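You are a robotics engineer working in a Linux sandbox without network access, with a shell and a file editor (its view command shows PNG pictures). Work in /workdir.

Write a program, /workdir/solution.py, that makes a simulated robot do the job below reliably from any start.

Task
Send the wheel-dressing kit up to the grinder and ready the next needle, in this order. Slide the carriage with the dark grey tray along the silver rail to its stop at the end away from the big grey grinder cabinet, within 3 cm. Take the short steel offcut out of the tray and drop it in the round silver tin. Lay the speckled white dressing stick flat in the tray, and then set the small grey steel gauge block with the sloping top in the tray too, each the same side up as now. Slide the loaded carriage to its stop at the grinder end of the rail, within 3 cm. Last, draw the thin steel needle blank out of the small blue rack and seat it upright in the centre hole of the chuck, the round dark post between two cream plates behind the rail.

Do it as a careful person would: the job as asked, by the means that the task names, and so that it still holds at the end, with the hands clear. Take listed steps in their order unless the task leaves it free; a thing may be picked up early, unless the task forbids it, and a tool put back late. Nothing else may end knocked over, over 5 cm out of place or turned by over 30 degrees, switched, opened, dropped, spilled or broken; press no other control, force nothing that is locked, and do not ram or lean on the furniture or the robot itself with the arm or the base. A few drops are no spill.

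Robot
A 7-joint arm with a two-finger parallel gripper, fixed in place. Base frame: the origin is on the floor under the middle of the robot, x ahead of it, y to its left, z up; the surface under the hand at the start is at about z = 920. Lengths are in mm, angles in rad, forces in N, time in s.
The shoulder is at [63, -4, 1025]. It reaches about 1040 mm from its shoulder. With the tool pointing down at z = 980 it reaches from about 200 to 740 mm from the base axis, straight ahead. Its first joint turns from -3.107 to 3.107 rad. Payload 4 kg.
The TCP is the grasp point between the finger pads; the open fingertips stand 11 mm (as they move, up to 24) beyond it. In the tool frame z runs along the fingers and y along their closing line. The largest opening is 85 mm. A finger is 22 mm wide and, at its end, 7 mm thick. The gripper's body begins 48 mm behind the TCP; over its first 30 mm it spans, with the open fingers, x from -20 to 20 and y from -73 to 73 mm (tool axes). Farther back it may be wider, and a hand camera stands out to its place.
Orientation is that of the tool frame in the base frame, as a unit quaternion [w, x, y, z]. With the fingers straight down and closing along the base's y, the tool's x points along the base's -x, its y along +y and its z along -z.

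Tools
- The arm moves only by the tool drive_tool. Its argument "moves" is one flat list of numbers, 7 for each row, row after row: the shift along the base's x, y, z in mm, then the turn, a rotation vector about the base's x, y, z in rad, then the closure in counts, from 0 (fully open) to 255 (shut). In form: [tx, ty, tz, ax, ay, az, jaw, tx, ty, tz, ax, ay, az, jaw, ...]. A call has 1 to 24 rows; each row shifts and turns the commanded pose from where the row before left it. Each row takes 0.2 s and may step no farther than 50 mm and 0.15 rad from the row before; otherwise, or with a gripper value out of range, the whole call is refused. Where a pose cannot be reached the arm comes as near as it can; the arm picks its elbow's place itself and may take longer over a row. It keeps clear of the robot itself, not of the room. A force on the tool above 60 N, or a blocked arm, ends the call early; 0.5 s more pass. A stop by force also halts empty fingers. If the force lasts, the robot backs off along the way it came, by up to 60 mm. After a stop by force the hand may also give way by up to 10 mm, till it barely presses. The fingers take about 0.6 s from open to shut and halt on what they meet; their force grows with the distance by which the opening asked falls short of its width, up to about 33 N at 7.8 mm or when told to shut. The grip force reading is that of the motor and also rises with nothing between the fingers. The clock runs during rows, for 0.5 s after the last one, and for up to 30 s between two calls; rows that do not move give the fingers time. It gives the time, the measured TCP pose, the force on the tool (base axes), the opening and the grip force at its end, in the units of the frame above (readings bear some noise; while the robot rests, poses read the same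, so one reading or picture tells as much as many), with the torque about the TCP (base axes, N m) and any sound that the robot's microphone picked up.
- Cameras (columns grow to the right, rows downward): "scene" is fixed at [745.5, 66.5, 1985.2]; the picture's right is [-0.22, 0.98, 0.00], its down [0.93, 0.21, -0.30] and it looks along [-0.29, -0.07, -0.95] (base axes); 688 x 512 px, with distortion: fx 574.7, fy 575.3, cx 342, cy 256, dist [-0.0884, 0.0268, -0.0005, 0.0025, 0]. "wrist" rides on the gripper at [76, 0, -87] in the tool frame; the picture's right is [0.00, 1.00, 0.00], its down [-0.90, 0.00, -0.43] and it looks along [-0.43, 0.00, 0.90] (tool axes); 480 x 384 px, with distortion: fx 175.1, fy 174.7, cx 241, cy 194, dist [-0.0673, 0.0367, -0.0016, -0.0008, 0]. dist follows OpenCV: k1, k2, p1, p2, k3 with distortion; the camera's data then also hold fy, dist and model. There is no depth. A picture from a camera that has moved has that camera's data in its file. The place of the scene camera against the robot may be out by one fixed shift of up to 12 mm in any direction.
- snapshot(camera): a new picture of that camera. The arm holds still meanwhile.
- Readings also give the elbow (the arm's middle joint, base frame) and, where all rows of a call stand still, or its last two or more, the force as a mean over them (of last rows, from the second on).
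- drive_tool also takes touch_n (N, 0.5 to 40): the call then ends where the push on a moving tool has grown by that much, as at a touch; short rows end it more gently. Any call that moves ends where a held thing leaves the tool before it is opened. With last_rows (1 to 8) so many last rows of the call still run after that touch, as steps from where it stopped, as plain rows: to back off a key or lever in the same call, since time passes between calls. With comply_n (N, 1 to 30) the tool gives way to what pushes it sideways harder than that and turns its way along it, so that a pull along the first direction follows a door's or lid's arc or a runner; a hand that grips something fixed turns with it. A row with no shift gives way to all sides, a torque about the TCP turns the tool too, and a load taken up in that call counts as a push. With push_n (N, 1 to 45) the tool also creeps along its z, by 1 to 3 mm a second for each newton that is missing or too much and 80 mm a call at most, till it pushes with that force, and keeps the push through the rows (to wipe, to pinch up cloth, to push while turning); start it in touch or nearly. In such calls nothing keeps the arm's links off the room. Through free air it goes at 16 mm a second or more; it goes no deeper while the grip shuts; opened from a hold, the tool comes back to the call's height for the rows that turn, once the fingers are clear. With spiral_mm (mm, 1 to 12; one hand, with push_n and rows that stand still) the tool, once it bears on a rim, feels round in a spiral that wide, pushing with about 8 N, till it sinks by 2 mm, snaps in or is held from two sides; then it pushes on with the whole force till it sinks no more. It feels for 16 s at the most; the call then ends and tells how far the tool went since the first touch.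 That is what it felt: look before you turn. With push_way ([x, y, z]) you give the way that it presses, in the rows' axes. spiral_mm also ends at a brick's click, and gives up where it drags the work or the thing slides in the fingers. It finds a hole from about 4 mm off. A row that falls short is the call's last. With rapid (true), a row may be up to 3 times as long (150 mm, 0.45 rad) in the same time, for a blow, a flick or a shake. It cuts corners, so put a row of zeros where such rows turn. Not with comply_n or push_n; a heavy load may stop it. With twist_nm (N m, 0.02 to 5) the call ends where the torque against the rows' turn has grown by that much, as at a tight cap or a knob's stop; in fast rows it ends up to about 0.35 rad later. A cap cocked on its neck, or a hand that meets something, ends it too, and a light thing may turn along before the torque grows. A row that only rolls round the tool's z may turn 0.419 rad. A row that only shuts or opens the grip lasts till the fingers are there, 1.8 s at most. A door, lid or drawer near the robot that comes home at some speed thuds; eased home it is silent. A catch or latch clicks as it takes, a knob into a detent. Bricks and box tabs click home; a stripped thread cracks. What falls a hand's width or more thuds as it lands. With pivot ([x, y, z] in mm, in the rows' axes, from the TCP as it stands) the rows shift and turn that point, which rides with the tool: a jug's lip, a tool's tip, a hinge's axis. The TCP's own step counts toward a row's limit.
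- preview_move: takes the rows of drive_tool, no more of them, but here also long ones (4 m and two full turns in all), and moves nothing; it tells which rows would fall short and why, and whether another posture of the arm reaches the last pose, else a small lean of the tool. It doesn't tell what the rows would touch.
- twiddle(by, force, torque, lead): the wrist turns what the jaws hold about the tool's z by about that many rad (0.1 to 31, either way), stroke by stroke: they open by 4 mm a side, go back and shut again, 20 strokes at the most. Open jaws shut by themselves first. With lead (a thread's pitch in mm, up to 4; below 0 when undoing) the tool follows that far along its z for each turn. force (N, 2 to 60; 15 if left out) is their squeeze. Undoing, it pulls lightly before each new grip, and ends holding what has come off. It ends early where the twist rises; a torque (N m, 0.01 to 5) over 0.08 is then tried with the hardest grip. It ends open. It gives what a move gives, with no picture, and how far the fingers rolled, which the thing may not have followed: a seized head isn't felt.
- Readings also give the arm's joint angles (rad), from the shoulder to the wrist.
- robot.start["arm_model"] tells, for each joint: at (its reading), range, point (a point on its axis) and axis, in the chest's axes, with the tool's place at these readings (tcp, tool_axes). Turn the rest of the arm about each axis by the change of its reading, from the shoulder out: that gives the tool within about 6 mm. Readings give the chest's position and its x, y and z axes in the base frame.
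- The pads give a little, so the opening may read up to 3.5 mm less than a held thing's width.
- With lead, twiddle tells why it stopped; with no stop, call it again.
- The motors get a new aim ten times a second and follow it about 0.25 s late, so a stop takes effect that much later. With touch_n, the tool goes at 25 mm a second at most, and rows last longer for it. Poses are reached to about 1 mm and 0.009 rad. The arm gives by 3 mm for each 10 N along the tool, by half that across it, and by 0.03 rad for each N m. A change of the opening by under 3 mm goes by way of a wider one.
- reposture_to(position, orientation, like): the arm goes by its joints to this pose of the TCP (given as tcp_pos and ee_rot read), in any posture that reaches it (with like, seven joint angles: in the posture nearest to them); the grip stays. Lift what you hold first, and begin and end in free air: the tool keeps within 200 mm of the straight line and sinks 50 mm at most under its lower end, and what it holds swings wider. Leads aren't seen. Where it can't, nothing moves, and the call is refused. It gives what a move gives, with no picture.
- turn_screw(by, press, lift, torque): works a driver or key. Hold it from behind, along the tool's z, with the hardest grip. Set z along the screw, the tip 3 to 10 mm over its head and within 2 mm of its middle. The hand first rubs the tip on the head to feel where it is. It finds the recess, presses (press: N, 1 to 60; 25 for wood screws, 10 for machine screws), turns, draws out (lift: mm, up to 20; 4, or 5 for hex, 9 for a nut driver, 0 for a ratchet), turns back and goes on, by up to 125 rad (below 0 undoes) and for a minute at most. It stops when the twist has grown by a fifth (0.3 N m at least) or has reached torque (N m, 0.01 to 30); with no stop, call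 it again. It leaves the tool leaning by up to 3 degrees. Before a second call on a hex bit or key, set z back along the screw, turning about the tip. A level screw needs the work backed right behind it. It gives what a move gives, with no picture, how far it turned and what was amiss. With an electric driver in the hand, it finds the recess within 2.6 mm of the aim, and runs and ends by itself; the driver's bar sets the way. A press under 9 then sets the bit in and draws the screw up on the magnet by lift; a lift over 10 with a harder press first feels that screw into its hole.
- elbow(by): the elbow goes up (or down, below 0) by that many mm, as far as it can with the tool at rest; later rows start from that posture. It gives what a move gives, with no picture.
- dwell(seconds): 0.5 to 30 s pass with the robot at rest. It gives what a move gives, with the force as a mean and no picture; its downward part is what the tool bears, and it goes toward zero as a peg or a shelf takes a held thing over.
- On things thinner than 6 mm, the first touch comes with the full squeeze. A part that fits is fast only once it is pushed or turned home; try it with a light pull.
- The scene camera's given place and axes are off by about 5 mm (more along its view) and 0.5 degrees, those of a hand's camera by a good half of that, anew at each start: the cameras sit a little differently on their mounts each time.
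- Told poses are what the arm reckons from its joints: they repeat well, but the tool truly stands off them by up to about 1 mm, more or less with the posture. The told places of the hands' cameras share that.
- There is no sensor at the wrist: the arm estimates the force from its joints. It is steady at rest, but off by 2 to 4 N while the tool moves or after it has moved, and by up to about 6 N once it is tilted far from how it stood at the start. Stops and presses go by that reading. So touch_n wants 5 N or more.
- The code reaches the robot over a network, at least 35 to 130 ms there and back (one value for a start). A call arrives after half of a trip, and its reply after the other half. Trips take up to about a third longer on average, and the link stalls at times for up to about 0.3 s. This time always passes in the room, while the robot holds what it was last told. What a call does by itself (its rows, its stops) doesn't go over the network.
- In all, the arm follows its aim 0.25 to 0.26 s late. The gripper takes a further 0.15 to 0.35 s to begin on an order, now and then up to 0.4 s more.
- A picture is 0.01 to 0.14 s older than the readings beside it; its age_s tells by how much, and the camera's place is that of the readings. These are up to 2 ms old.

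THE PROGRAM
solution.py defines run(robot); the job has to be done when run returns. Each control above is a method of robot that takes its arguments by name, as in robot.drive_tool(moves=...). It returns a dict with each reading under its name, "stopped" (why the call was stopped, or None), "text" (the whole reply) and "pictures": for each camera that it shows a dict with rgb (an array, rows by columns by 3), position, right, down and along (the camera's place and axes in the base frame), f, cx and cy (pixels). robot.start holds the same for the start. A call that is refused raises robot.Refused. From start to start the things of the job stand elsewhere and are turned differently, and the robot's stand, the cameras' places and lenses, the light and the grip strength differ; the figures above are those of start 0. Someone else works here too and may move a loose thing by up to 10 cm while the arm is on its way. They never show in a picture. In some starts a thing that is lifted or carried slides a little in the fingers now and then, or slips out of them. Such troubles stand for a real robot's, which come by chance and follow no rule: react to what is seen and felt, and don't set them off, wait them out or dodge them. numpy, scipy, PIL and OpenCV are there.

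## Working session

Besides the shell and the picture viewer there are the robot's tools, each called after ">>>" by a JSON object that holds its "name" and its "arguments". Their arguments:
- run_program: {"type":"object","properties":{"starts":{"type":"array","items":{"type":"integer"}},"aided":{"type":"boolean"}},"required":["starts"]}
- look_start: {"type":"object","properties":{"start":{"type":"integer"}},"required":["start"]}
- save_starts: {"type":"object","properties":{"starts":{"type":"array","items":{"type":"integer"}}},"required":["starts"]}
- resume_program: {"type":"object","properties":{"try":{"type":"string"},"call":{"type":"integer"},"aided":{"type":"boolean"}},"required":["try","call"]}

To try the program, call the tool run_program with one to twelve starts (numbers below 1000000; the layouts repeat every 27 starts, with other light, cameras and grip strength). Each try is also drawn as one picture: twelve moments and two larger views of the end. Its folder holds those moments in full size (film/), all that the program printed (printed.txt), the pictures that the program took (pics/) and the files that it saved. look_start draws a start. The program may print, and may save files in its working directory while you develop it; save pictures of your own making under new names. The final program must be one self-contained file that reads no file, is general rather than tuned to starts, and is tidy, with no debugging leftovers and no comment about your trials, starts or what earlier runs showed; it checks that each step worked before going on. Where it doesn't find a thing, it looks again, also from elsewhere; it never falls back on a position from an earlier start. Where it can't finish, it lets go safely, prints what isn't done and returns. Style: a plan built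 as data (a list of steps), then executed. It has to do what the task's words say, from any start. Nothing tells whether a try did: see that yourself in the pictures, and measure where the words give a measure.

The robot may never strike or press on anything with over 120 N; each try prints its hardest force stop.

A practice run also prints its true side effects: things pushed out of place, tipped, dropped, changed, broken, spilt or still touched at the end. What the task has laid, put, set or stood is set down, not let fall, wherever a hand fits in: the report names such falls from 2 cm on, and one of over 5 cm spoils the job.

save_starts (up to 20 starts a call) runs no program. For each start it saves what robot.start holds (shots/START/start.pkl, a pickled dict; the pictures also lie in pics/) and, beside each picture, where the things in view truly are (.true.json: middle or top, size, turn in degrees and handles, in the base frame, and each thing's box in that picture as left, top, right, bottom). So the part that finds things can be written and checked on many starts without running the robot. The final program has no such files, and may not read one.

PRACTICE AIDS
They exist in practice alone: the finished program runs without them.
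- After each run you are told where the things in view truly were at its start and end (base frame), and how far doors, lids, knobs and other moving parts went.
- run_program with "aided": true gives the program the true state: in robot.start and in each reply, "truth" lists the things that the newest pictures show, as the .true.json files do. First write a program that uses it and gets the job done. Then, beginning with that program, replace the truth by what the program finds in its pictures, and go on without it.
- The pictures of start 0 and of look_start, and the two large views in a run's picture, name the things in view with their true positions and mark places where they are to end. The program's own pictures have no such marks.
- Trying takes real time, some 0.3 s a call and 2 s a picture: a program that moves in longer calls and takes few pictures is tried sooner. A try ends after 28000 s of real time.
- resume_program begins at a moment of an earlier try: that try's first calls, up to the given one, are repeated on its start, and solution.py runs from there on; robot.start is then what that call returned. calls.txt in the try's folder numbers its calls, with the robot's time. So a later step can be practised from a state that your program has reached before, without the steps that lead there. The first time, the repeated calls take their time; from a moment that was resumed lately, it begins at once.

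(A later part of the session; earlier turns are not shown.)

>>> {"name": "run_program", "arguments": {"starts": [30,31,32,33,34,35,36,37], "aided": true}}

```text
start 30: the program ran to its end; ended at 175 s after 87 calls; force stops 0; side effects: none; picture: runs/017_start30/film.png
truly, at the start (base frame, mm): shuttle carriage middle [583.0, -100.0, 978.0], slid to 250.0 (shut 0.0, open 600.0); steel offcut middle [580.0, -120.0, 986.0], turned 0.0 degrees; scrap tin middle [320.0, -244.0, 945.0], turned 57.0 degrees; white dressing stick middle [372.0, 202.0, 932.0], turned 155.0 degrees; shuttle tray top [581.0, -100.0, 984.0], turned -90.0 degrees; angle gauge block middle [356.0, 412.0, 932.0], turned -156.0 degrees; needle blank middle [366.0, 59.0, 986.0], turned -90.0 degrees; index chuck bore top [685.0, 167.0, 1000.0], turned -90.0 degrees; speed switch middle [165.0, -373.0, 1100.0], turned to 0.0 degrees (shut 0.0, open 90.0); coolant switch middle [66.0, -336.0, 1100.0], turned to 0.0 degrees (shut 0.0, open 90.0); mode switch middle [165.0, -373.0, 1000.0], turned to 0.0 degrees (shut 0.0, open 90.0); blue needle rack middle [400.0, 61.0, 942.0], turned 0.0 degrees
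truly, at the end (base frame, mm): shuttle carriage middle [583.0, -100.0, 978.0], slid to 250.0 (shut 0.0, open 600.0); steel offcut middle [580.0, -120.0, 986.0], turned 0.0 degrees; scrap tin middle [320.0, -244.0, 945.0], turned 57.0 degrees; white dressing stick middle [372.0, 202.0, 932.0], turned 155.0 degrees; shuttle tray top [581.0, -100.0, 984.0], turned -90.0 degrees; angle gauge block middle [356.0, 412.0, 932.0], turned -156.0 degrees; needle blank middle [683.0, 167.0, 1059.0], turned -126.0 degrees; index chuck bore top [685.0, 167.0, 1000.0], turned -90.0 degrees; blue needle rack middle [401.0, 61.0, 942.0], turned 0.0 degrees; index chuck middle [685.0, 167.0, 1006.0], turned to 0.0 degrees (shut 0.0, open 240.0); needle pallet middle [710.0, -21.0, 1176.0], turned -91.0 degrees; needle pallet middle [710.0, -22.0, 1135.0], turned -90.0 degrees; needle pallet middle [711.0, -23.0, 1155.0], turned -90.0 degrees; needle pallet middle [711.0, -22.0, 1196.0], turned -90.0 degrees; needle pallet middle [711.0, -21.0, 1114.0], turned -91.0 degrees; white index wheel middle [654.0, 368.0, 975.0], turned to 0.0 degrees (shut 0.0, open 240.0)
truly, parts that move: shuttle carriage slides from 0 (shut) to 600 (open) mm: 250 at the start, 250 to 250 on the way, 250 at the end; speed switch turns from 0 (shut) to 90 (open) degrees: 0 at the start, 0 to 0 on the way, 0 at the end; coolant switch turns from 0 (shut) to 90 (open) degrees: 0 at the start, 0 to 0 on the way, 0 at the end; mode switch turns from 0 (shut) to 90 (open) degrees: 0 at the start, 0 to 0 on the way, 0 at the end; start button slides from 0 (shut) to 4 (open) mm: -0 at the start, -0 to -0 on the way, -0 at the end; index chuck turns from 0 (shut) to 240 (open) degrees: 0 at the start, 0 to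 0 on the way, 0 at the end; white index wheel turns from 0 (shut) to 240 (open) degrees: 0 at the start, 0 to 0 on the way, 0 at the end
DROP at [ 572.2  195.7 1078.5]
seat the needle in the chuck: the needle slipped out of the fingers

start 31: the program ran to its end; ended at 276 s after 148 calls; force stops 0; side effects: none; picture: runs/017_start31/film.png
truly, at the start (base frame, mm): shuttle carriage middle [583.0, -100.0, 978.0], slid to 250.0 (shut 0.0, open 600.0); steel offcut middle [580.0, -120.0, 986.0], turned 0.0 degrees; scrap tin middle [426.0, -40.0, 945.0], turned 10.0 degrees; white dressing stick middle [307.0, 295.0, 932.0], turned -92.0 degrees; shuttle tray top [581.0, -100.0, 984.0], turned -90.0 degrees; angle gauge block middle [477.0, 345.0, 932.0], turned -85.0 degrees; needle blank middle [366.0, 52.0, 986.0], turned -90.0 degrees; index chuck bore top [685.0, 167.0, 1000.0], turned -90.0 degrees; speed switch middle [165.0, -373.0, 1100.0], turned to 0.0 degrees (shut 0.0, open 90.0); mode switch middle [165.0, -373.0, 1000.0], turned to 0.0 degrees (shut 0.0, open 90.0); coolant switch middle [66.0, -336.0, 1100.0], turned to 0.0 degrees (shut 0.0, open 90.0); blue needle rack middle [400.0, 54.0, 942.0], turned 0.0 degrees; needle pallet middle [710.0, -21.0, 1176.0], turned -91.0 degrees; needle pallet middle [711.0, -22.0, 1196.0], turned -90.0 degrees; needle pallet middle [711.0, -23.0, 1155.0], turned -90.0 degrees; needle pallet middle [710.0, -22.0, 1135.0], turned -90.0 degrees
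truly, at the end (base frame, mm): shuttle carriage middle [583.0, -100.0, 978.0], slid to 250.0 (shut 0.0, open 600.0); steel offcut middle [580.0, -120.0, 986.0], turned 0.0 degrees; scrap tin middle [426.0, -40.0, 945.0], turned 10.0 degrees; white dressing stick middle [307.0, 295.0, 932.0], turned -92.0 degrees; shuttle tray top [581.0, -100.0, 984.0], turned -90.0 degrees; angle gauge block middle [477.0, 345.0, 932.0], turned -85.0 degrees; needle blank middle [390.0, 7.0, 922.0], turned 90.0 degrees; index chuck bore top [685.0, 167.0, 1000.0], turned -90.0 degrees; blue needle rack middle [401.0, 54.0, 942.0], turned 0.0 degrees; index chuck middle [685.0, 167.0, 1006.0], turned to 0.0 degrees (shut 0.0, open 240.0); needle pallet middle [711.0, -22.0, 1135.0], turned -90.0 degrees; needle pallet middle [711.0, -21.0, 1114.0], turned -91.0 degrees; needle pallet middle [710.0, -23.0, 1094.0], turned -90.0 degrees; white index wheel middle [654.0, 368.0, 975.0], turned to 0.0 degrees (shut 0.0, open 240.0); needle pallet middle [720.0, -23.0, 1155.0], turned -92.0 degrees; needle pallet middle [711.0, -22.0, 1073.0], turned -90.0 degrees
truly, parts that move: shuttle carriage slides from 0 (shut) to 600 (open) mm: 250 at the start, 250 to 250 on the way, 250 at the end; speed switch turns from 0 (shut) to 90 (open) degrees: 0 at the start, 0 to 0 on the way, 0 at the end; mode switch turns from 0 (shut) to 90 (open) degrees: 0 at the start, 0 to 0 on the way, 0 at the end; coolant switch turns from 0 (shut) to 90 (open) degrees: 0 at the start, 0 to 0 on the way, 0 at the end; index chuck turns from 0 (shut) to 240 (open) degrees: 0 at the start, 0 to 0 on the way, 0 at the end; white index wheel turns from 0 (shut) to 240 (open) degrees: 0 at the start, 0 to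 0 on the way, 0 at the end
DROP at [ 448.8  109.6 1079.2]
seat the needle in the chuck: the needle slipped out of the fingers
seat the needle in the chuck: the hand does not fit around the needle
seat the needle in the chuck: the hand does not fit around the needle
seat the needle in the chuck: the hand does not fit around the needle
Not done: seat the needle in the chuck; take the hand away

start 32: the program ran to its end; ended at 203 s after 118 calls; force stops 0; side effects: none; picture: runs/017_start32/film.png
truly, at the start (base frame, mm): shuttle carriage middle [583.0, -100.0, 978.0], slid to 250.0 (shut 0.0, open 600.0); steel offcut middle [580.0, -120.0, 986.0], turned 0.0 degrees; scrap tin middle [400.0, -89.0, 945.0], turned -77.0 degrees; white dressing stick middle [496.0, 375.0, 932.0], turned 99.0 degrees; shuttle tray top [581.0, -100.0, 984.0], turned -90.0 degrees; angle gauge block middle [363.0, 308.0, 932.0], turned -178.0 degrees; needle blank middle [406.0, 98.0, 986.0], turned -90.0 degrees; index chuck bore top [685.0, 167.0, 1000.0], turned -90.0 degrees; blue needle rack middle [440.0, 100.0, 942.0], turned 0.0 degrees; needle pallet middle [710.0, -21.0, 1176.0], turned -90.0 degrees; needle pallet middle [711.0, -22.0, 1196.0], turned -90.0 degrees; needle pallet middle [711.0, -23.0, 1155.0], turned -89.0 degrees; needle pallet middle [710.0, -22.0, 1135.0], turned -90.0 degrees; needle pallet middle [711.0, -21.0, 1114.0], turned -91.0 degrees; needle pallet middle [710.0, -23.0, 1094.0], turned -90.0 degrees; needle pallet middle [711.0, -22.0, 1073.0], turned -90.0 degrees
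truly, at the end (base frame, mm): shuttle carriage middle [583.0, -100.0, 978.0], slid to 250.0 (shut 0.0, open 600.0); steel offcut middle [580.0, -120.0, 986.0], turned 0.0 degrees; scrap tin middle [400.0, -89.0, 945.0], turned -77.0 degrees; white dressing stick middle [496.0, 375.0, 932.0], turned 99.0 degrees; shuttle tray top [581.0, -100.0, 984.0], turned -90.0 degrees; angle gauge block middle [363.0, 308.0, 932.0], turned -178.0 degrees; needle blank middle [522.0, 147.0, 947.0], turned -102.0 degrees; index chuck bore top [685.0, 167.0, 1000.0], turned -90.0 degrees; blue needle rack middle [440.0, 100.0, 942.0], turned 0.0 degrees; index chuck middle [685.0, 167.0, 1006.0], turned to 0.0 degrees (shut 0.0, open 240.0); needle pallet middle [710.0, -21.0, 1176.0], turned -90.0 degrees; needle pallet middle [710.0, -22.0, 1135.0], turned -90.0 degrees; needle pallet middle [711.0, -23.0, 1155.0], turned -89.0 degrees; needle pallet middle [711.0, -22.0, 1196.0], turned -90.0 degrees; needle pallet middle [711.0, -21.0, 1114.0], turned -91.0 degrees; needle pallet middle [710.0, -23.0, 1094.0], turned -90.0 degrees
truly, parts that move: shuttle carriage slides from 0 (shut) to 600 (open) mm: 250 at the start, 250 to 250 on the way, 250 at the end; index chuck turns from 0 (shut) to 240 (open) degrees: 0 at the start, 0 to 0 on the way, 0 at the end; white index wheel turns from 0 (shut) to 240 (open) degrees: 0 at the start, 0 to 0 on the way, 0 at the end
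DROP at [ 569.9  195.1 1078.7]
seat the needle in the chuck: the needle slipped out of the fingers
seat the needle in the chuck: the fingers met something beside the needle
seat the needle in the chuck: the end of the needle cannot be made out
seat the needle in the chuck: the end of the needle cannot be made out
Not done: seat the needle in the chuck; take the hand away

start 33: the program ran to its end; ended at 197 s after 117 calls; force stops 0; side effects: none; picture: runs/017_start33/film.png
truly, at the start (base frame, mm): shuttle carriage middle [583.0, -150.0, 978.0], slid to 250.0 (shut 0.0, open 600.0); steel offcut middle [580.0, -170.0, 986.0], turned 0.0 degrees; scrap tin middle [351.0, -3.0, 945.0], turned 104.0 degrees; white dressing stick middle [346.0, 313.0, 932.0], turned -160.0 degrees; shuttle tray top [581.0, -150.0, 984.0], turned -90.0 degrees; angle gauge block middle [469.0, 544.0, 932.0], turned 119.0 degrees; needle blank middle [366.0, 109.0, 986.0], turned -90.0 degrees; index chuck bore top [685.0, 117.0, 1000.0], turned -90.0 degrees; blue needle rack middle [400.0, 111.0, 942.0], turned 0.0 degrees; needle pallet middle [710.0, -71.0, 1176.0], turned -90.0 degrees; needle pallet middle [711.0, -72.0, 1196.0], turned -90.0 degrees; needle pallet middle [711.0, -73.0, 1155.0], turned -89.0 degrees; needle pallet middle [710.0, -72.0, 1135.0], turned -90.0 degrees; needle pallet middle [711.0, -71.0, 1114.0], turned -91.0 degrees; needle pallet middle [710.0, -73.0, 1094.0], turned -90.0 degrees; needle pallet middle [711.0, -72.0, 1073.0], turned -90.0 degrees
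truly, at the end (base frame, mm): shuttle carriage middle [583.0, -150.0, 978.0], slid to 250.0 (shut 0.0, open 600.0); steel offcut middle [580.0, -170.0, 986.0], turned 0.0 degrees; scrap tin middle [351.0, -3.0, 945.0], turned 104.0 degrees; white dressing stick middle [346.0, 313.0, 932.0], turned -160.0 degrees; shuttle tray top [581.0, -150.0, 984.0], turned -90.0 degrees; angle gauge block middle [469.0, 544.0, 932.0], turned 119.0 degrees; needle blank middle [432.0, 118.0, 967.0], turned -91.0 degrees; index chuck bore top [685.0, 117.0, 1000.0], turned -90.0 degrees; blue needle rack middle [400.0, 112.0, 942.0], turned 0.0 degrees; index chuck middle [685.0, 117.0, 1006.0], turned to 0.0 degrees (shut 0.0, open 240.0); needle pallet middle [710.0, -71.0, 1176.0], turned -90.0 degrees; needle pallet middle [710.0, -72.0, 1135.0], turned -90.0 degrees; needle pallet middle [711.0, -73.0, 1155.0], turned -89.0 degrees; needle pallet middle [711.0, -72.0, 1196.0], turned -90.0 degrees; needle pallet middle [711.0, -71.0, 1114.0], turned -91.0 degrees; needle pallet middle [710.0, -73.0, 1094.0], turned -90.0 degrees
truly, parts that move: shuttle carriage slides from 0 (shut) to 600 (open) mm: 250 at the start, 250 to 250 on the way, 250 at the end; index chuck turns from 0 (shut) to 240 (open) degrees: 0 at the start, 0 to 0 on the way, 0 at the end; white index wheel turns from 0 (shut) to 240 (open) degrees: 0 at the start, 0 to 0 on the way, 0 at the end
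DROP at [ 436.1  122.7 1078.4]
seat the needle in the chuck: the needle slipped out of the fingers
seat the needle in the chuck: the fingers did not close on the needle
seat the needle in the chuck: the fingers did not close on the needle
seat the needle in the chuck: the fingers did not close on the needle
Not done: seat the needle in the chuck; take the hand away

start 34: the program ran to its end; ended at 246 s after 145 calls; force stops 0; side effects: none; picture: runs/017_start34/film.png
truly, at the start (base frame, mm): shuttle carriage middle [533.0, -100.0, 978.0], slid to 250.0 (shut 0.0, open 600.0); steel offcut middle [530.0, -120.0, 986.0], turned 0.0 degrees; scrap tin middle [395.0, 33.0, 945.0], turned -84.0 degrees; white dressing stick middle [379.0, 335.0, 932.0], turned 39.0 degrees; shuttle tray top [531.0, -100.0, 984.0], turned -90.0 degrees; angle gauge block middle [283.0, 193.0, 932.0], turned 167.0 degrees; needle blank middle [316.0, 124.0, 986.0], turned -90.0 degrees; index chuck bore top [635.0, 167.0, 1000.0], turned -90.0 degrees; blue needle rack middle [350.0, 126.0, 942.0], turned 0.0 degrees; white index wheel middle [604.0, 368.0, 975.0], turned to 0.0 degrees (shut 0.0, open 240.0); index chuck middle [635.0, 167.0, 1006.0], turned to 0.0 degrees (shut 0.0, open 240.0); needle pallet middle [660.0, -21.0, 1176.0], turned -91.0 degrees; needle pallet middle [661.0, -22.0, 1196.0], turned -90.0 degrees; needle pallet middle [661.0, -23.0, 1155.0], turned -90.0 degrees; needle pallet middle [660.0, -22.0, 1135.0], turned -90.0 degrees; needle pallet middle [661.0, -21.0, 1114.0], turned -91.0 degrees
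truly, at the end (base frame, mm): shuttle carriage middle [533.0, -100.0, 978.0], slid to 250.0 (shut 0.0, open 600.0); steel offcut middle [530.0, -120.0, 986.0], turned 0.0 degrees; scrap tin middle [395.0, 33.0, 945.0], turned -84.0 degrees; white dressing stick middle [379.0, 335.0, 932.0], turned 39.0 degrees; shuttle tray top [531.0, -100.0, 984.0], turned -90.0 degrees; angle gauge block middle [283.0, 193.0, 932.0], turned 167.0 degrees; needle blank middle [540.0, 166.0, 964.0], turned -108.0 degrees; index chuck bore top [635.0, 167.0, 1000.0], turned -90.0 degrees; blue needle rack middle [350.0, 126.0, 942.0], turned 0.0 degrees; index chuck middle [635.0, 167.0, 1006.0], turned to 0.0 degrees (shut 0.0, open 240.0); needle pallet middle [660.0, -21.0, 1176.0], turned -91.0 degrees; needle pallet middle [660.0, -22.0, 1135.0], turned -90.0 degrees; needle pallet middle [661.0, -23.0, 1155.0], turned -90.0 degrees; needle pallet middle [661.0, -22.0, 1196.0], turned -90.0 degrees; needle pallet middle [661.0, -21.0, 1114.0], turned -91.0 degrees; needle pallet middle [660.0, -23.0, 1094.0], turned -90.0 degrees
truly, parts that move: shuttle carriage slides from 0 (shut) to 600 (open) mm: 250 at the start, 250 to 250 on the way, 250 at the end; white index wheel turns from 0 (shut) to 240 (open) degrees: 0 at the start, 0 to 0 on the way, 0 at the end; index chuck turns from 0 (shut) to 240 (open) degrees: 0 at the start, 0 to 0 on the way, 0 at the end
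DROP at [ 520.6  193.1 1078.9]
seat the needle in the chuck: the needle slipped out of the fingers
seat the needle in the chuck: the fingers did not close on the needle
seat the needle in the chuck: the fingers did not close on the needle
seat the needle in the chuck: the fingers met something beside the needle
Not done: seat the needle in the chuck; take the hand away

start 35: the program ran to its end; ended at 138 s after 67 calls; force stops 0; side effects: none; picture: runs/017_start35/film.png
truly, at the start (base frame, mm): shuttle carriage middle [583.0, -50.0, 978.0], slid to 250.0 (shut 0.0, open 600.0); steel offcut middle [580.0, -70.0, 986.0], turned 0.0 degrees; scrap tin middle [313.0, 128.0, 945.0], turned -176.0 degrees; white dressing stick middle [403.0, 329.0, 932.0], turned 145.0 degrees; shuttle tray top [581.0, -50.0, 984.0], turned -90.0 degrees; angle gauge block middle [442.0, 491.0, 932.0], turned 11.0 degrees; needle blank middle [410.0, 148.0, 986.0], turned -90.0 degrees; index chuck bore top [685.0, 217.0, 1000.0], turned -90.0 degrees; start button middle [163.0, -328.0, 1220.0], slid to -0.0 (shut 0.0, open 4.0); stop button middle [88.0, -300.0, 1220.0], slid to -0.0 (shut 0.0, open 4.0); mode switch middle [165.0, -323.0, 1000.0], turned to 0.0 degrees (shut 0.0, open 90.0); blue needle rack middle [444.0, 150.0, 942.0], turned 0.0 degrees; reset button middle [13.0, -271.0, 1220.0], slid to -0.0 (shut 0.0, open 4.0); needle pallet middle [710.0, 29.0, 1176.0], turned -91.0 degrees; needle pallet middle [711.0, 28.0, 1196.0], turned -90.0 degrees; needle pallet middle [711.0, 27.0, 1155.0], turned -90.0 degrees
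truly, at the end (base frame, mm): shuttle carriage middle [583.0, -50.0, 978.0], slid to 250.0 (shut 0.0, open 600.0); steel offcut middle [580.0, -70.0, 986.0], turned 0.0 degrees; scrap tin middle [313.0, 128.0, 945.0], turned -176.0 degrees; white dressing stick middle [403.0, 329.0, 932.0], turned 145.0 degrees; shuttle tray top [581.0, -50.0, 984.0], turned -90.0 degrees; angle gauge block middle [442.0, 491.0, 932.0], turned 11.0 degrees; needle blank middle [684.0, 215.0, 1059.0], turned -92.0 degrees; index chuck bore top [685.0, 217.0, 1000.0], turned -90.0 degrees; blue needle rack middle [444.0, 150.0, 942.0], turned 0.0 degrees; index chuck middle [685.0, 217.0, 1006.0], turned to 0.0 degrees (shut 0.0, open 240.0); needle pallet middle [710.0, 29.0, 1176.0], turned -91.0 degrees; needle pallet middle [710.0, 28.0, 1135.0], turned -90.0 degrees; needle pallet middle [711.0, 27.0, 1155.0], turned -90.0 degrees; needle pallet middle [711.0, 28.0, 1196.0], turned -90.0 degrees; needle pallet middle [711.0, 29.0, 1114.0], turned -91.0 degrees; needle pallet middle [710.0, 27.0, 1094.0], turned -90.0 degrees
truly, parts that move: shuttle carriage slides from 0 (shut) to 600 (open) mm: 250 at the start, 250 to 250 on the way, 250 at the end; start button slides from 0 (shut) to 4 (open) mm: -0 at the start, -0 to -0 on the way, -0 at the end; stop button slides from 0 (shut) to 4 (open) mm: -0 at the start, -0 to -0 on the way, -0 at the end; mode switch turns from 0 (shut) to 90 (open) degrees: 0 at the start, 0 to 0 on the way, 0 at the end; reset button slides from 0 (shut) to 4 (open) mm: -0 at the start, -0 to -0 on the way, -0 at the end; speed switch turns from 0 (shut) to 90 (open) degrees: 0 at the start, 0 to 0 on the way, 0 at the end; index chuck turns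 from 0 (shut) to 240 (open) degrees: 0 at the start, 0 to 0 on the way, 0 at the end; white index wheel turns from 0 (shut) to 240 (open) degrees: 0 at the start, 0 to 0 on the way, 0 at the end
DROP at [ 459.9  178.2 1077.6]
seat the needle in the chuck: the needle slipped out of the fingers

start 36: the program ran to its end; ended at 66 s after 37 calls; force stops 0; side effects: none; picture: runs/017_start36/film.png
truly, at the start (base frame, mm): shuttle carriage middle [533.0, -100.0, 978.0], slid to 250.0 (shut 0.0, open 600.0); steel offcut middle [530.0, -120.0, 986.0], turned 0.0 degrees; scrap tin middle [265.0, -173.0, 945.0], turned 16.0 degrees; white dressing stick middle [312.0, 68.0, 932.0], turned -6.0 degrees; shuttle tray top [531.0, -100.0, 984.0], turned -90.0 degrees; angle gauge block middle [388.0, 436.0, 932.0], turned 81.0 degrees; needle blank middle [316.0, 139.0, 986.0], turned -90.0 degrees; index chuck bore top [635.0, 167.0, 1000.0], turned -90.0 degrees; blue needle rack middle [350.0, 141.0, 942.0], turned 0.0 degrees; white index wheel middle [604.0, 368.0, 975.0], turned to 0.0 degrees (shut 0.0, open 240.0); banded card pack middle [352.0, 645.0, 957.0], turned -90.0 degrees; index chuck middle [635.0, 167.0, 1006.0], turned to 0.0 degrees (shut 0.0, open 240.0); card holder middle [350.0, 645.0, 950.0], turned -90.0 degrees
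truly, at the end (base frame, mm): shuttle carriage middle [533.0, -100.0, 978.0], slid to 250.0 (shut 0.0, open 600.0); steel offcut middle [530.0, -120.0, 986.0], turned 0.0 degrees; scrap tin middle [265.0, -173.0, 945.0], turned 16.0 degrees; white dressing stick middle [312.0, 68.0, 932.0], turned -6.0 degrees; shuttle tray top [531.0, -100.0, 984.0], turned -90.0 degrees; angle gauge block middle [388.0, 436.0, 932.0], turned 81.0 degrees; index chuck bore top [635.0, 167.0, 1000.0], turned -90.0 degrees; needle pallet middle [660.0, -21.0, 1176.0], turned -91.0 degrees; needle pallet middle [661.0, -22.0, 1196.0], turned -90.0 degrees; needle pallet middle [661.0, -23.0, 1155.0], turned -90.0 degrees; needle pallet middle [660.0, -22.0, 1135.0], turned -90.0 degrees; needle pallet middle [661.0, -21.0, 1114.0], turned -91.0 degrees; needle pallet middle [660.0, -23.0, 1094.0], turned -90.0 degrees; needle pallet middle [661.0, -22.0, 1073.0], turned -90.0 degrees; needle pallet middle [660.0, -21.0, 1053.0], turned -91.0 degrees; needle pallet middle [661.0, -23.0, 1033.0], turned -90.0 degrees
truly, parts that move: shuttle carriage slides from 0 (shut) to 600 (open) mm: 250 at the start, 250 to 250 on the way, 250 at the end; white index wheel turns from 0 (shut) to 240 (open) degrees: 0 at the start, 0 to 0 on the way, 0 at the end; index chuck turns from 0 (shut) to 240 (open) degrees: 0 at the start, 0 to 0 on the way, 0 at the end
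look over the bench: the rail and the chuck cannot be made out
look over the bench: the rail and the chuck cannot be made out
look over the bench: the rail and the chuck cannot be made out
look over the bench: the rail and the chuck cannot be made out
Not done: look over the bench; seat the needle in the chuck; take the hand away

start 37: the program ran to its end; ended at 158 s after 79 calls; force stops 0; side effects: none; picture: runs/017_start37/film.png
truly, at the start (base frame, mm): shuttle carriage middle [533.0, -100.0, 978.0], slid to 250.0 (shut 0.0, open 600.0); steel offcut middle [530.0, -120.0, 986.0], turned 0.0 degrees; scrap tin middle [265.0, 30.0, 945.0], turned -64.0 degrees; white dressing stick middle [362.0, 284.0, 932.0], turned 90.0 degrees; shuttle tray top [531.0, -100.0, 984.0], turned -90.0 degrees; angle gauge block middle [431.0, 249.0, 932.0], turned -142.0 degrees; needle blank middle [316.0, 157.0, 986.0], turned -90.0 degrees; index chuck bore top [635.0, 167.0, 1000.0], turned -90.0 degrees; needle pallet middle [660.0, -21.0, 1176.0], turned -91.0 degrees; needle pallet middle [661.0, -22.0, 1196.0], turned -90.0 degrees; needle pallet middle [660.0, -22.0, 1135.0], turned -90.0 degrees; needle pallet middle [661.0, -21.0, 1114.0], turned -91.0 degrees; needle pallet middle [660.0, -23.0, 1094.0], turned -90.0 degrees; needle pallet middle [661.0, -22.0, 1073.0], turned -90.0 degrees; needle pallet middle [660.0, -21.0, 1053.0], turned -91.0 degrees; needle pallet middle [661.0, -23.0, 1033.0], turned -90.0 degrees
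truly, at the end (base frame, mm): shuttle carriage middle [533.0, -100.0, 978.0], slid to 250.0 (shut 0.0, open 600.0); steel offcut middle [530.0, -120.0, 986.0], turned 0.0 degrees; scrap tin middle [265.0, 30.0, 945.0], turned -64.0 degrees; white dressing stick middle [362.0, 284.0, 932.0], turned 90.0 degrees; shuttle tray top [531.0, -100.0, 984.0], turned -90.0 degrees; angle gauge block middle [431.0, 249.0, 932.0], turned -142.0 degrees; needle blank middle [634.0, 166.0, 1059.0], turned 89.0 degrees; index chuck bore top [635.0, 167.0, 1000.0], turned -90.0 degrees; blue needle rack middle [351.0, 159.0, 942.0], turned 0.0 degrees; index chuck middle [635.0, 167.0, 1006.0], turned to 0.0 degrees (shut 0.0, open 240.0); needle pallet middle [660.0, -21.0, 1176.0], turned -91.0 degrees; needle pallet middle [660.0, -22.0, 1135.0], turned -90.0 degrees; needle pallet middle [661.0, -23.0, 1155.0], turned -90.0 degrees; needle pallet middle [661.0, -22.0, 1196.0], turned -90.0 degrees; needle pallet middle [661.0, -21.0, 1114.0], turned -91.0 degrees; needle pallet middle [660.0, -23.0, 1094.0], turned -90.0 degrees
truly, parts that move: shuttle carriage slides from 0 (shut) to 600 (open) mm: 250 at the start, 250 to 250 on the way, 250 at the end; index chuck turns from 0 (shut) to 240 (open) degrees: 0 at the start, 0 to 0 on the way, 0 at the end; white index wheel turns from 0 (shut) to 240 (open) degrees: 0 at the start, 0 to 0 on the way, 0 at the end
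DROP at [ 426.6  178.5 1078.8]
seat the needle in the chuck: the needle slipped out of the fingers
```

```bash
cd /workdir && wc -l src/* && cat src/00_head.py src/10_geometry.py src/20_camera.py
```

```text
   68 src/00_head.py
  145 src/10_geometry.py
  113 src/20_camera.py
  357 src/30_find.py
  169 src/40_arm.py
  358 src/50_job.py
  389 src/60_steps.py
 1599 total
"""Send the wheel-dressing kit up to the grinder and seat the next needle.

The job is the list PLAN at the end of this file: each step has an action and a check.
Lengths are in mm, angles in rad, forces in N.
"""
from collections import namedtuple
from functools import lru_cache
from itertools import chain, product

import cv2
import numpy as np
from scipy import ndimage
from scipy.optimize import least_squares
from scipy.spatial.transform import Rotation

# ---------------------------------------------------------------- dimensions

BENCH = 920.0

# The machine, in the rail's frame: x across the rail from its middle, away from the
# robot; y along the rail from the chuck, away from the grinder.
BENCH_EDGE = -318.0
CHAIN_X = -57.0
RAIL_TOP = BENCH + 32
RAIL_HALF = 31.0
RAIL_ENDS = (-660.0, 310.0)
AWAY, TO_GRINDER = 1, -1
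STOPS = {AWAY: 83.0, TO_GRINDER: -517.0}
TRAY_X = -9.0
TRAY_FLOOR = BENCH + 64
TRAY_RIM = BENCH + 73
TRAY_INNER = np.array([52.0, 114.0])
TRAY_OUTER = np.array([56.0, 118.0])
CHUCK_X = 95.0
CHUCK_TOP = BENCH + 119
SCREW_RING = 18.0
PLATE_Y = 55.0
PLATE_TOP = BENCH + 124

# Loose things. `face` is the mean height of the top face.
Shape = namedtuple("Shape", "name length width height face")
RACK = Shape("rack", 100, 40, 45, 45)
TIN = Shape("tin", 80, 80, 50, 50)
STICK = Shape("dressing stick", 150, 25, 25, 25)
CARDS = Shape("card pack", 85, 20, 70, 70)
BLOCK = Shape("gauge block", 60, 30, 24, 18)
OFFCUT = Shape("offcut", 40, 5, 5, 4)
NEEDLE = Shape("needle", 120, 3, 3, 2)
NEEDLE_PART = NEEDLE._replace(length=56)
RACK_HOLES = (-36.0, -12.0, 12.0, 36.0)
RACK_DEPTH = 39.0

# The hand, in the tool's frame.
FINGER_HALF = 11.0
FINGER_THICK = 7.0
WIDE_OPEN = 85.0
KNUCKLE_HOLES = {WIDE_OPEN: [[19.5, 29.58, -57.19], [19.5, 23.97, -63.78]],
                 43.0: [[19.5, 20.1, -52.1], [19.5, 17.6, -60.3]]}
MOUNT_PLAY = np.array([1.7, 1.7, 3.3, 0.005, 0.005, 0.005])

TRAVEL_Z = BENCH + 185
UP = np.array([0.0, 0.0, 1.0])


class Setback(Exception):
    """A step went wrong; it may be tried again."""


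# ---------------------------------------------------------------- geometry

def unit(vector):
    return vector / np.linalg.norm(vector, axis=-1, keepdims=True)


def turn(rotvec):
    return Rotation.from_rotvec(rotvec).as_matrix()


def rotvec(rot):
    return Rotation.from_matrix(rot).as_rotvec()


def heading(yaw):
    return np.array([np.cos(yaw), np.sin(yaw), 0.0])


def wrap(angle, period=2 * np.pi):
    return (angle + period / 2) % period - period / 2


def lattice(*axes):
    return np.stack(np.meshgrid(*axes, indexing="ij"), -1).reshape(-1, len(axes)).astype(float)


def spread(low, high, step):
    return np.linspace(low, high, int(np.ceil(abs(high - low) / step)) + 1)


def at_level(point, z):
    return np.array([point[0], point[1], z], float)


def extend_to(start, points, z):
    """Where the lines from `start` through the points meet the level z."""
    way = np.asarray(points, float) - start
    return start + way * (z - start[2]) / way[..., 2:]


def tool_rot(yaw, pitch=0.0, cant=0.0):
    """Fingers down, the camera towards `yaw`; `pitch` leans the hand to the camera's side."""
    return turn(UP * yaw) @ turn([cant, 0, 0]) @ turn([0, pitch, 0]) @ np.diag([1.0, -1.0, -1.0])


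class Frame:
    """A level frame: an origin, and a turn about the vertical."""

    def __init__(self, origin, yaw):
        self.origin = np.array(origin, float)
        self.yaw = float(yaw)
        self.axes = turn(UP * yaw)

    def to_base(self, local):
        return self.origin + np.asarray(local, float) @ self.axes.T

    def to_local(self, points):
        return (np.asarray(points, float) - self.origin) @ self.axes


class Thing(Frame):
    """A loose thing: the origin is the middle of its foot, x runs along its length."""

    def __init__(self, shape, origin, yaw, score=1.0):
        super().__init__(origin, yaw)
        self.shape = shape
        self.score = score

    def points(self, step=6.0, grow=0.0):
        x, y = self.shape.length / 2 + grow, self.shape.width / 2 + grow
        return self.to_base(lattice(spread(-x, x, step), spread(-y, y, step), [0, self.shape.height]))

    def agrees(self, other):
        """Whether another sighting shows the thing at the same place."""
        along, across, _ = abs(self.to_local(other.origin))
        return along < 9 and across < 6 and abs(wrap(other.yaw - self.yaw, np.pi)) < 0.12

    def column(self):
        shape, top = self.shape, self.origin[2] + self.shape.height
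        x, y = shape.length / 2, shape.width / 2
        if shape is TIN:
            return Column(self, (0, 0), (0, 0), top, x)
        return Column(self, (-x, x), (-y, y), top, 9 if shape is CARDS else 0)


# An obstacle: a rectangle in a frame, grown by `margin`, solid up to `top`.
Column = namedtuple("Column", "frame xs ys top margin", defaults=[0])
# A level place to search: a rectangle in the rail's frame.
Zone = namedtuple("Zone", "xs ys floor")
# A needle anywhere in space.
Rod = namedtuple("Rod", "middle way score")


def column_corners(column, low, high, grow):
    grown = np.array([-1, 1]) * (column.margin + grow)
    return column.frame.to_base(lattice(np.sort(column.xs) + grown, np.sort(column.ys) + grown,
                                        np.array([low, high]) - column.frame.origin[2]))


def clearance(points, columns, least=60.0):
    """The distance between the points and the obstacles, up to `least`; below 0 inside one."""
    for column in columns:
        near = points[points[:, 2] < column.top + max(least, 0)]
        limits = np.array([column.xs, column.ys], float)
        out = abs(column.frame.to_local(near)[:, :2] - limits.mean(1)) - np.ptp(limits, axis=1) / 2
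        beside = np.linalg.norm(np.maximum(out, 0), axis=1) + np.minimum(out.max(1), 0) - column.margin
        above = near[:, 2] - column.top
        gaps = np.where((beside > 0) & (above > 0), np.hypot(beside, above), np.maximum(beside, above))
        least = gaps.min(initial=least)
    return least


def nearby(point, columns, reach=300.0):
    return [column for column in columns if clearance(point[None], [column], reach) < reach]


def finger_reach(width):
    """How far the fingertips stand beyond the TCP at this opening."""
    return float(np.interp(width, [0, 18, 30, 42, 55, 65, 85], [23.7, 24, 23.3, 22, 20, 17.8, 11]))


def hand_boxes(width):
    """The hand as boxes (x, y and z ranges) in the tool's frame; the first ones are in its camera's view."""
    tip, pad = finger_reach(width), width / 2
    finger = [((-11, 11), (pad, pad + FINGER_THICK), (tip - 40, tip)),
              ((-9, 9), (pad, pad + 14), (tip - 40, tip - 22)),
              ((-14, 14), (pad, pad + 31), (tip - 62, tip - 42)),
              ((-20, 20), (pad / 2, pad + 14), (-75, tip - 42)),
              ((-14, 14), (pad / 2, pad / 2 + 50), (-75, tip - 62)),
              ((-14, 14), (30, 64 + pad / 5), (-95, tip - 80))]
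    mirrored = [(xs, (-ys[1], -ys[0]), zs) for xs, ys, zs in finger]
    palm = [((-17, 17), (-22, 22), (-62, -48)), ((-30, 30), (-40, 40), (-95, -60))]
    behind = [((-42, 42), (-42, 42), (-330, -95)),
              ((40, 92), (-20, 20), (-115, -78)),
              ((40, 85), (-47, 47), (-190, -140))]
    return finger + mirrored + palm, behind


@lru_cache(maxsize=None)
def hand_points(width):
    near, behind = hand_boxes(width)
    return np.vstack([lattice(*[spread(*span, step) for span in box])
                      for boxes, step in ((near, 9), (behind, 16)) for box in boxes])


# ---------------------------------------------------------------- cameras

class View:
    """One picture with its camera; `mount` corrects the told camera pose."""

    def __init__(self, pic, mount=None):
        self.rgb = np.asarray(pic["rgb"], np.float32)
        self.grey = self.rgb.mean(2)
        self.pos = np.array(pic["position"], float)
        self.axes = np.stack([pic["right"], pic["down"], pic["along"]], 1).astype(float)
        self.focal = np.array([pic["f"], pic.get("fy", pic["f"])], float)
        self.centre = np.array([pic["cx"], pic["cy"]], float)
        self.dist = np.array(pic.get("dist", np.zeros(5)), float)
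        self.open = np.ones(self.grey.shape, np.float32)
        if mount is not None:
            self.pos = self.pos + self.axes @ mount[:3]
            self.axes = self.axes @ turn(mount[3:])

    def lens(self, local):
        """Pixels of points given in the camera's axes."""
        depth = np.maximum(local[..., 2], 1e-3)
        x, y = np.clip(local[..., 0] / depth, -9, 9), np.clip(local[..., 1] / depth, -9, 9)
        k1, k2, p1, p2, k3 = self.dist
        r = np.minimum(x * x + y * y, 4.0)
        gain = 1 + r * (k1 + r * (k2 + r * k3))
        u = x * gain + 2 * p1 * x * y + p2 * (r + 2 * x * x)
        v = y * gain + p1 * (r + 2 * y * y) + 2 * p2 * x * y
        return np.stack([u, v], -1) * self.focal + self.centre

    def project(self, points):
        return self.lens((np.asarray(points, float) - self.pos) @ self.axes)

    def ray(self, pixel):
        local = np.append((np.asarray(pixel) - self.centre) / self.focal, 1.0)
        for _ in range(10):
            local[:2] += (pixel - self.lens(local)) / self.focal
        return unit(self.axes @ local)

    def at_height(self, points, z):
        """Where the lines of sight through the points meet the level z."""
        return extend_to(self.pos, points, z)

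    def sample(self, image, points):
        """The image's values at points in space."""
        return pick_pixels(image, self.project(points))

    def hide(self, points):
        """Mask out the convex body with these points."""
        hull = cv2.convexHull(np.round(self.project(points)).astype(np.int32))
        cv2.fillConvexPoly(self.open, hull, 0)
        cv2.polylines(self.open, [hull], True, 0, 3)

    def sees(self, points):
        uv = self.project(points)
        inside = ((uv > 1) & (uv < np.array(self.grey.shape[::-1]) - 2)).all(-1)
        return inside & (pick_pixels(self.open, uv) > 0.99)

    def tone(self, blur):
        """Log brightness: its differences do not depend on the exposure."""
        return np.log(cv2.GaussianBlur(self.grey, (0, 0), blur) + 8)


def pick_pixels(image, uv):
    flat = uv.reshape(-1, 2)
    values = ndimage.map_coordinates(image, [flat[:, 1], flat[:, 0]], order=1, mode="nearest")
    return values.reshape(uv.shape[:-1])


def dark_spots(grey, radius, blur):
    """How much darker each pixel is than the whole ring around it, 0 to 1."""
    ring = np.zeros((2 * radius + 1,) * 2, np.uint8)
    cv2.circle(ring, (radius, radius), radius, 1, 1)
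    smooth = cv2.GaussianBlur(grey, (0, 0), blur)
    return np.clip(1 - (smooth + 2) / (cv2.erode(smooth, ring) + 2), 0, 1)


def spot_centre(grey, uv, radius):
    """The middle of the dark spot at `uv`, to a fraction of a pixel."""
    rows, cols = np.mgrid[-radius:radius + 1, -radius:radius + 1]
    reach = np.hypot(rows, cols)
    uv = np.array(uv, float)
    for _ in range(4):
        patch = cv2.getRectSubPix(grey, reach.shape, tuple(uv))
        around = np.median(patch[abs(reach - radius) < 0.6])
        depth = max(around - patch[reach < radius / 2].min(), 1.0)
        weight = np.clip((around - patch) / depth - 0.3, 0, 0.4) * (reach < radius) + 1e-9
        uv += np.array([(weight * cols).sum(), (weight * rows).sum()]) / weight.sum()
    return uv


def calibrate_mount(view, tcp, rot, opening):
    """The hand camera's mounting error, from the pairs of holes in the gripper's knuckles, or None."""
    pairs = np.array(KNUCKLE_HOLES[opening])[:, None] * [[1, -1, 1], [1, 1, 1]]
    holes = (tcp + pairs @ rot.T - view.pos) @ view.axes
    shifts = lattice(*[spread(-5 * play, 5 * play, 0.5) for play in MOUNT_PLAY[:3]])
    uv = view.lens(holes - shifts[:, None, None])
    spots = cv2.dilate(dark_spots(view.grey, 10, 1.4), np.ones((3, 3)))
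    shown = (uv[..., 1] < view.grey.shape[0] - 8).all(2)
    scores = (pick_pixels(spots, uv).min(2) - 0.25) * shown
    best = np.argmax(scores.sum(1) - 0.005 * ((shifts / MOUNT_PLAY[:3]) ** 2).sum(1))
    good = scores[best] > 0
    if not good[0]:
        return None
    smooth = cv2.GaussianBlur(view.grey, (0, 0), 1.0)
    seen = np.array([spot_centre(smooth, p, 10) for p in uv[best, good].reshape(-1, 2)])

    def misfit(mount):
        pixels = view.lens((holes[good] - mount[:3]) @ turn(mount[3:]))
        return np.r_[(pixels.ravel() - seen.ravel()) / 0.15, mount / MOUNT_PLAY]

    return least_squares(misfit, np.r_[shifts[best], 0, 0, 0], x_scale=MOUNT_PLAY).x
```

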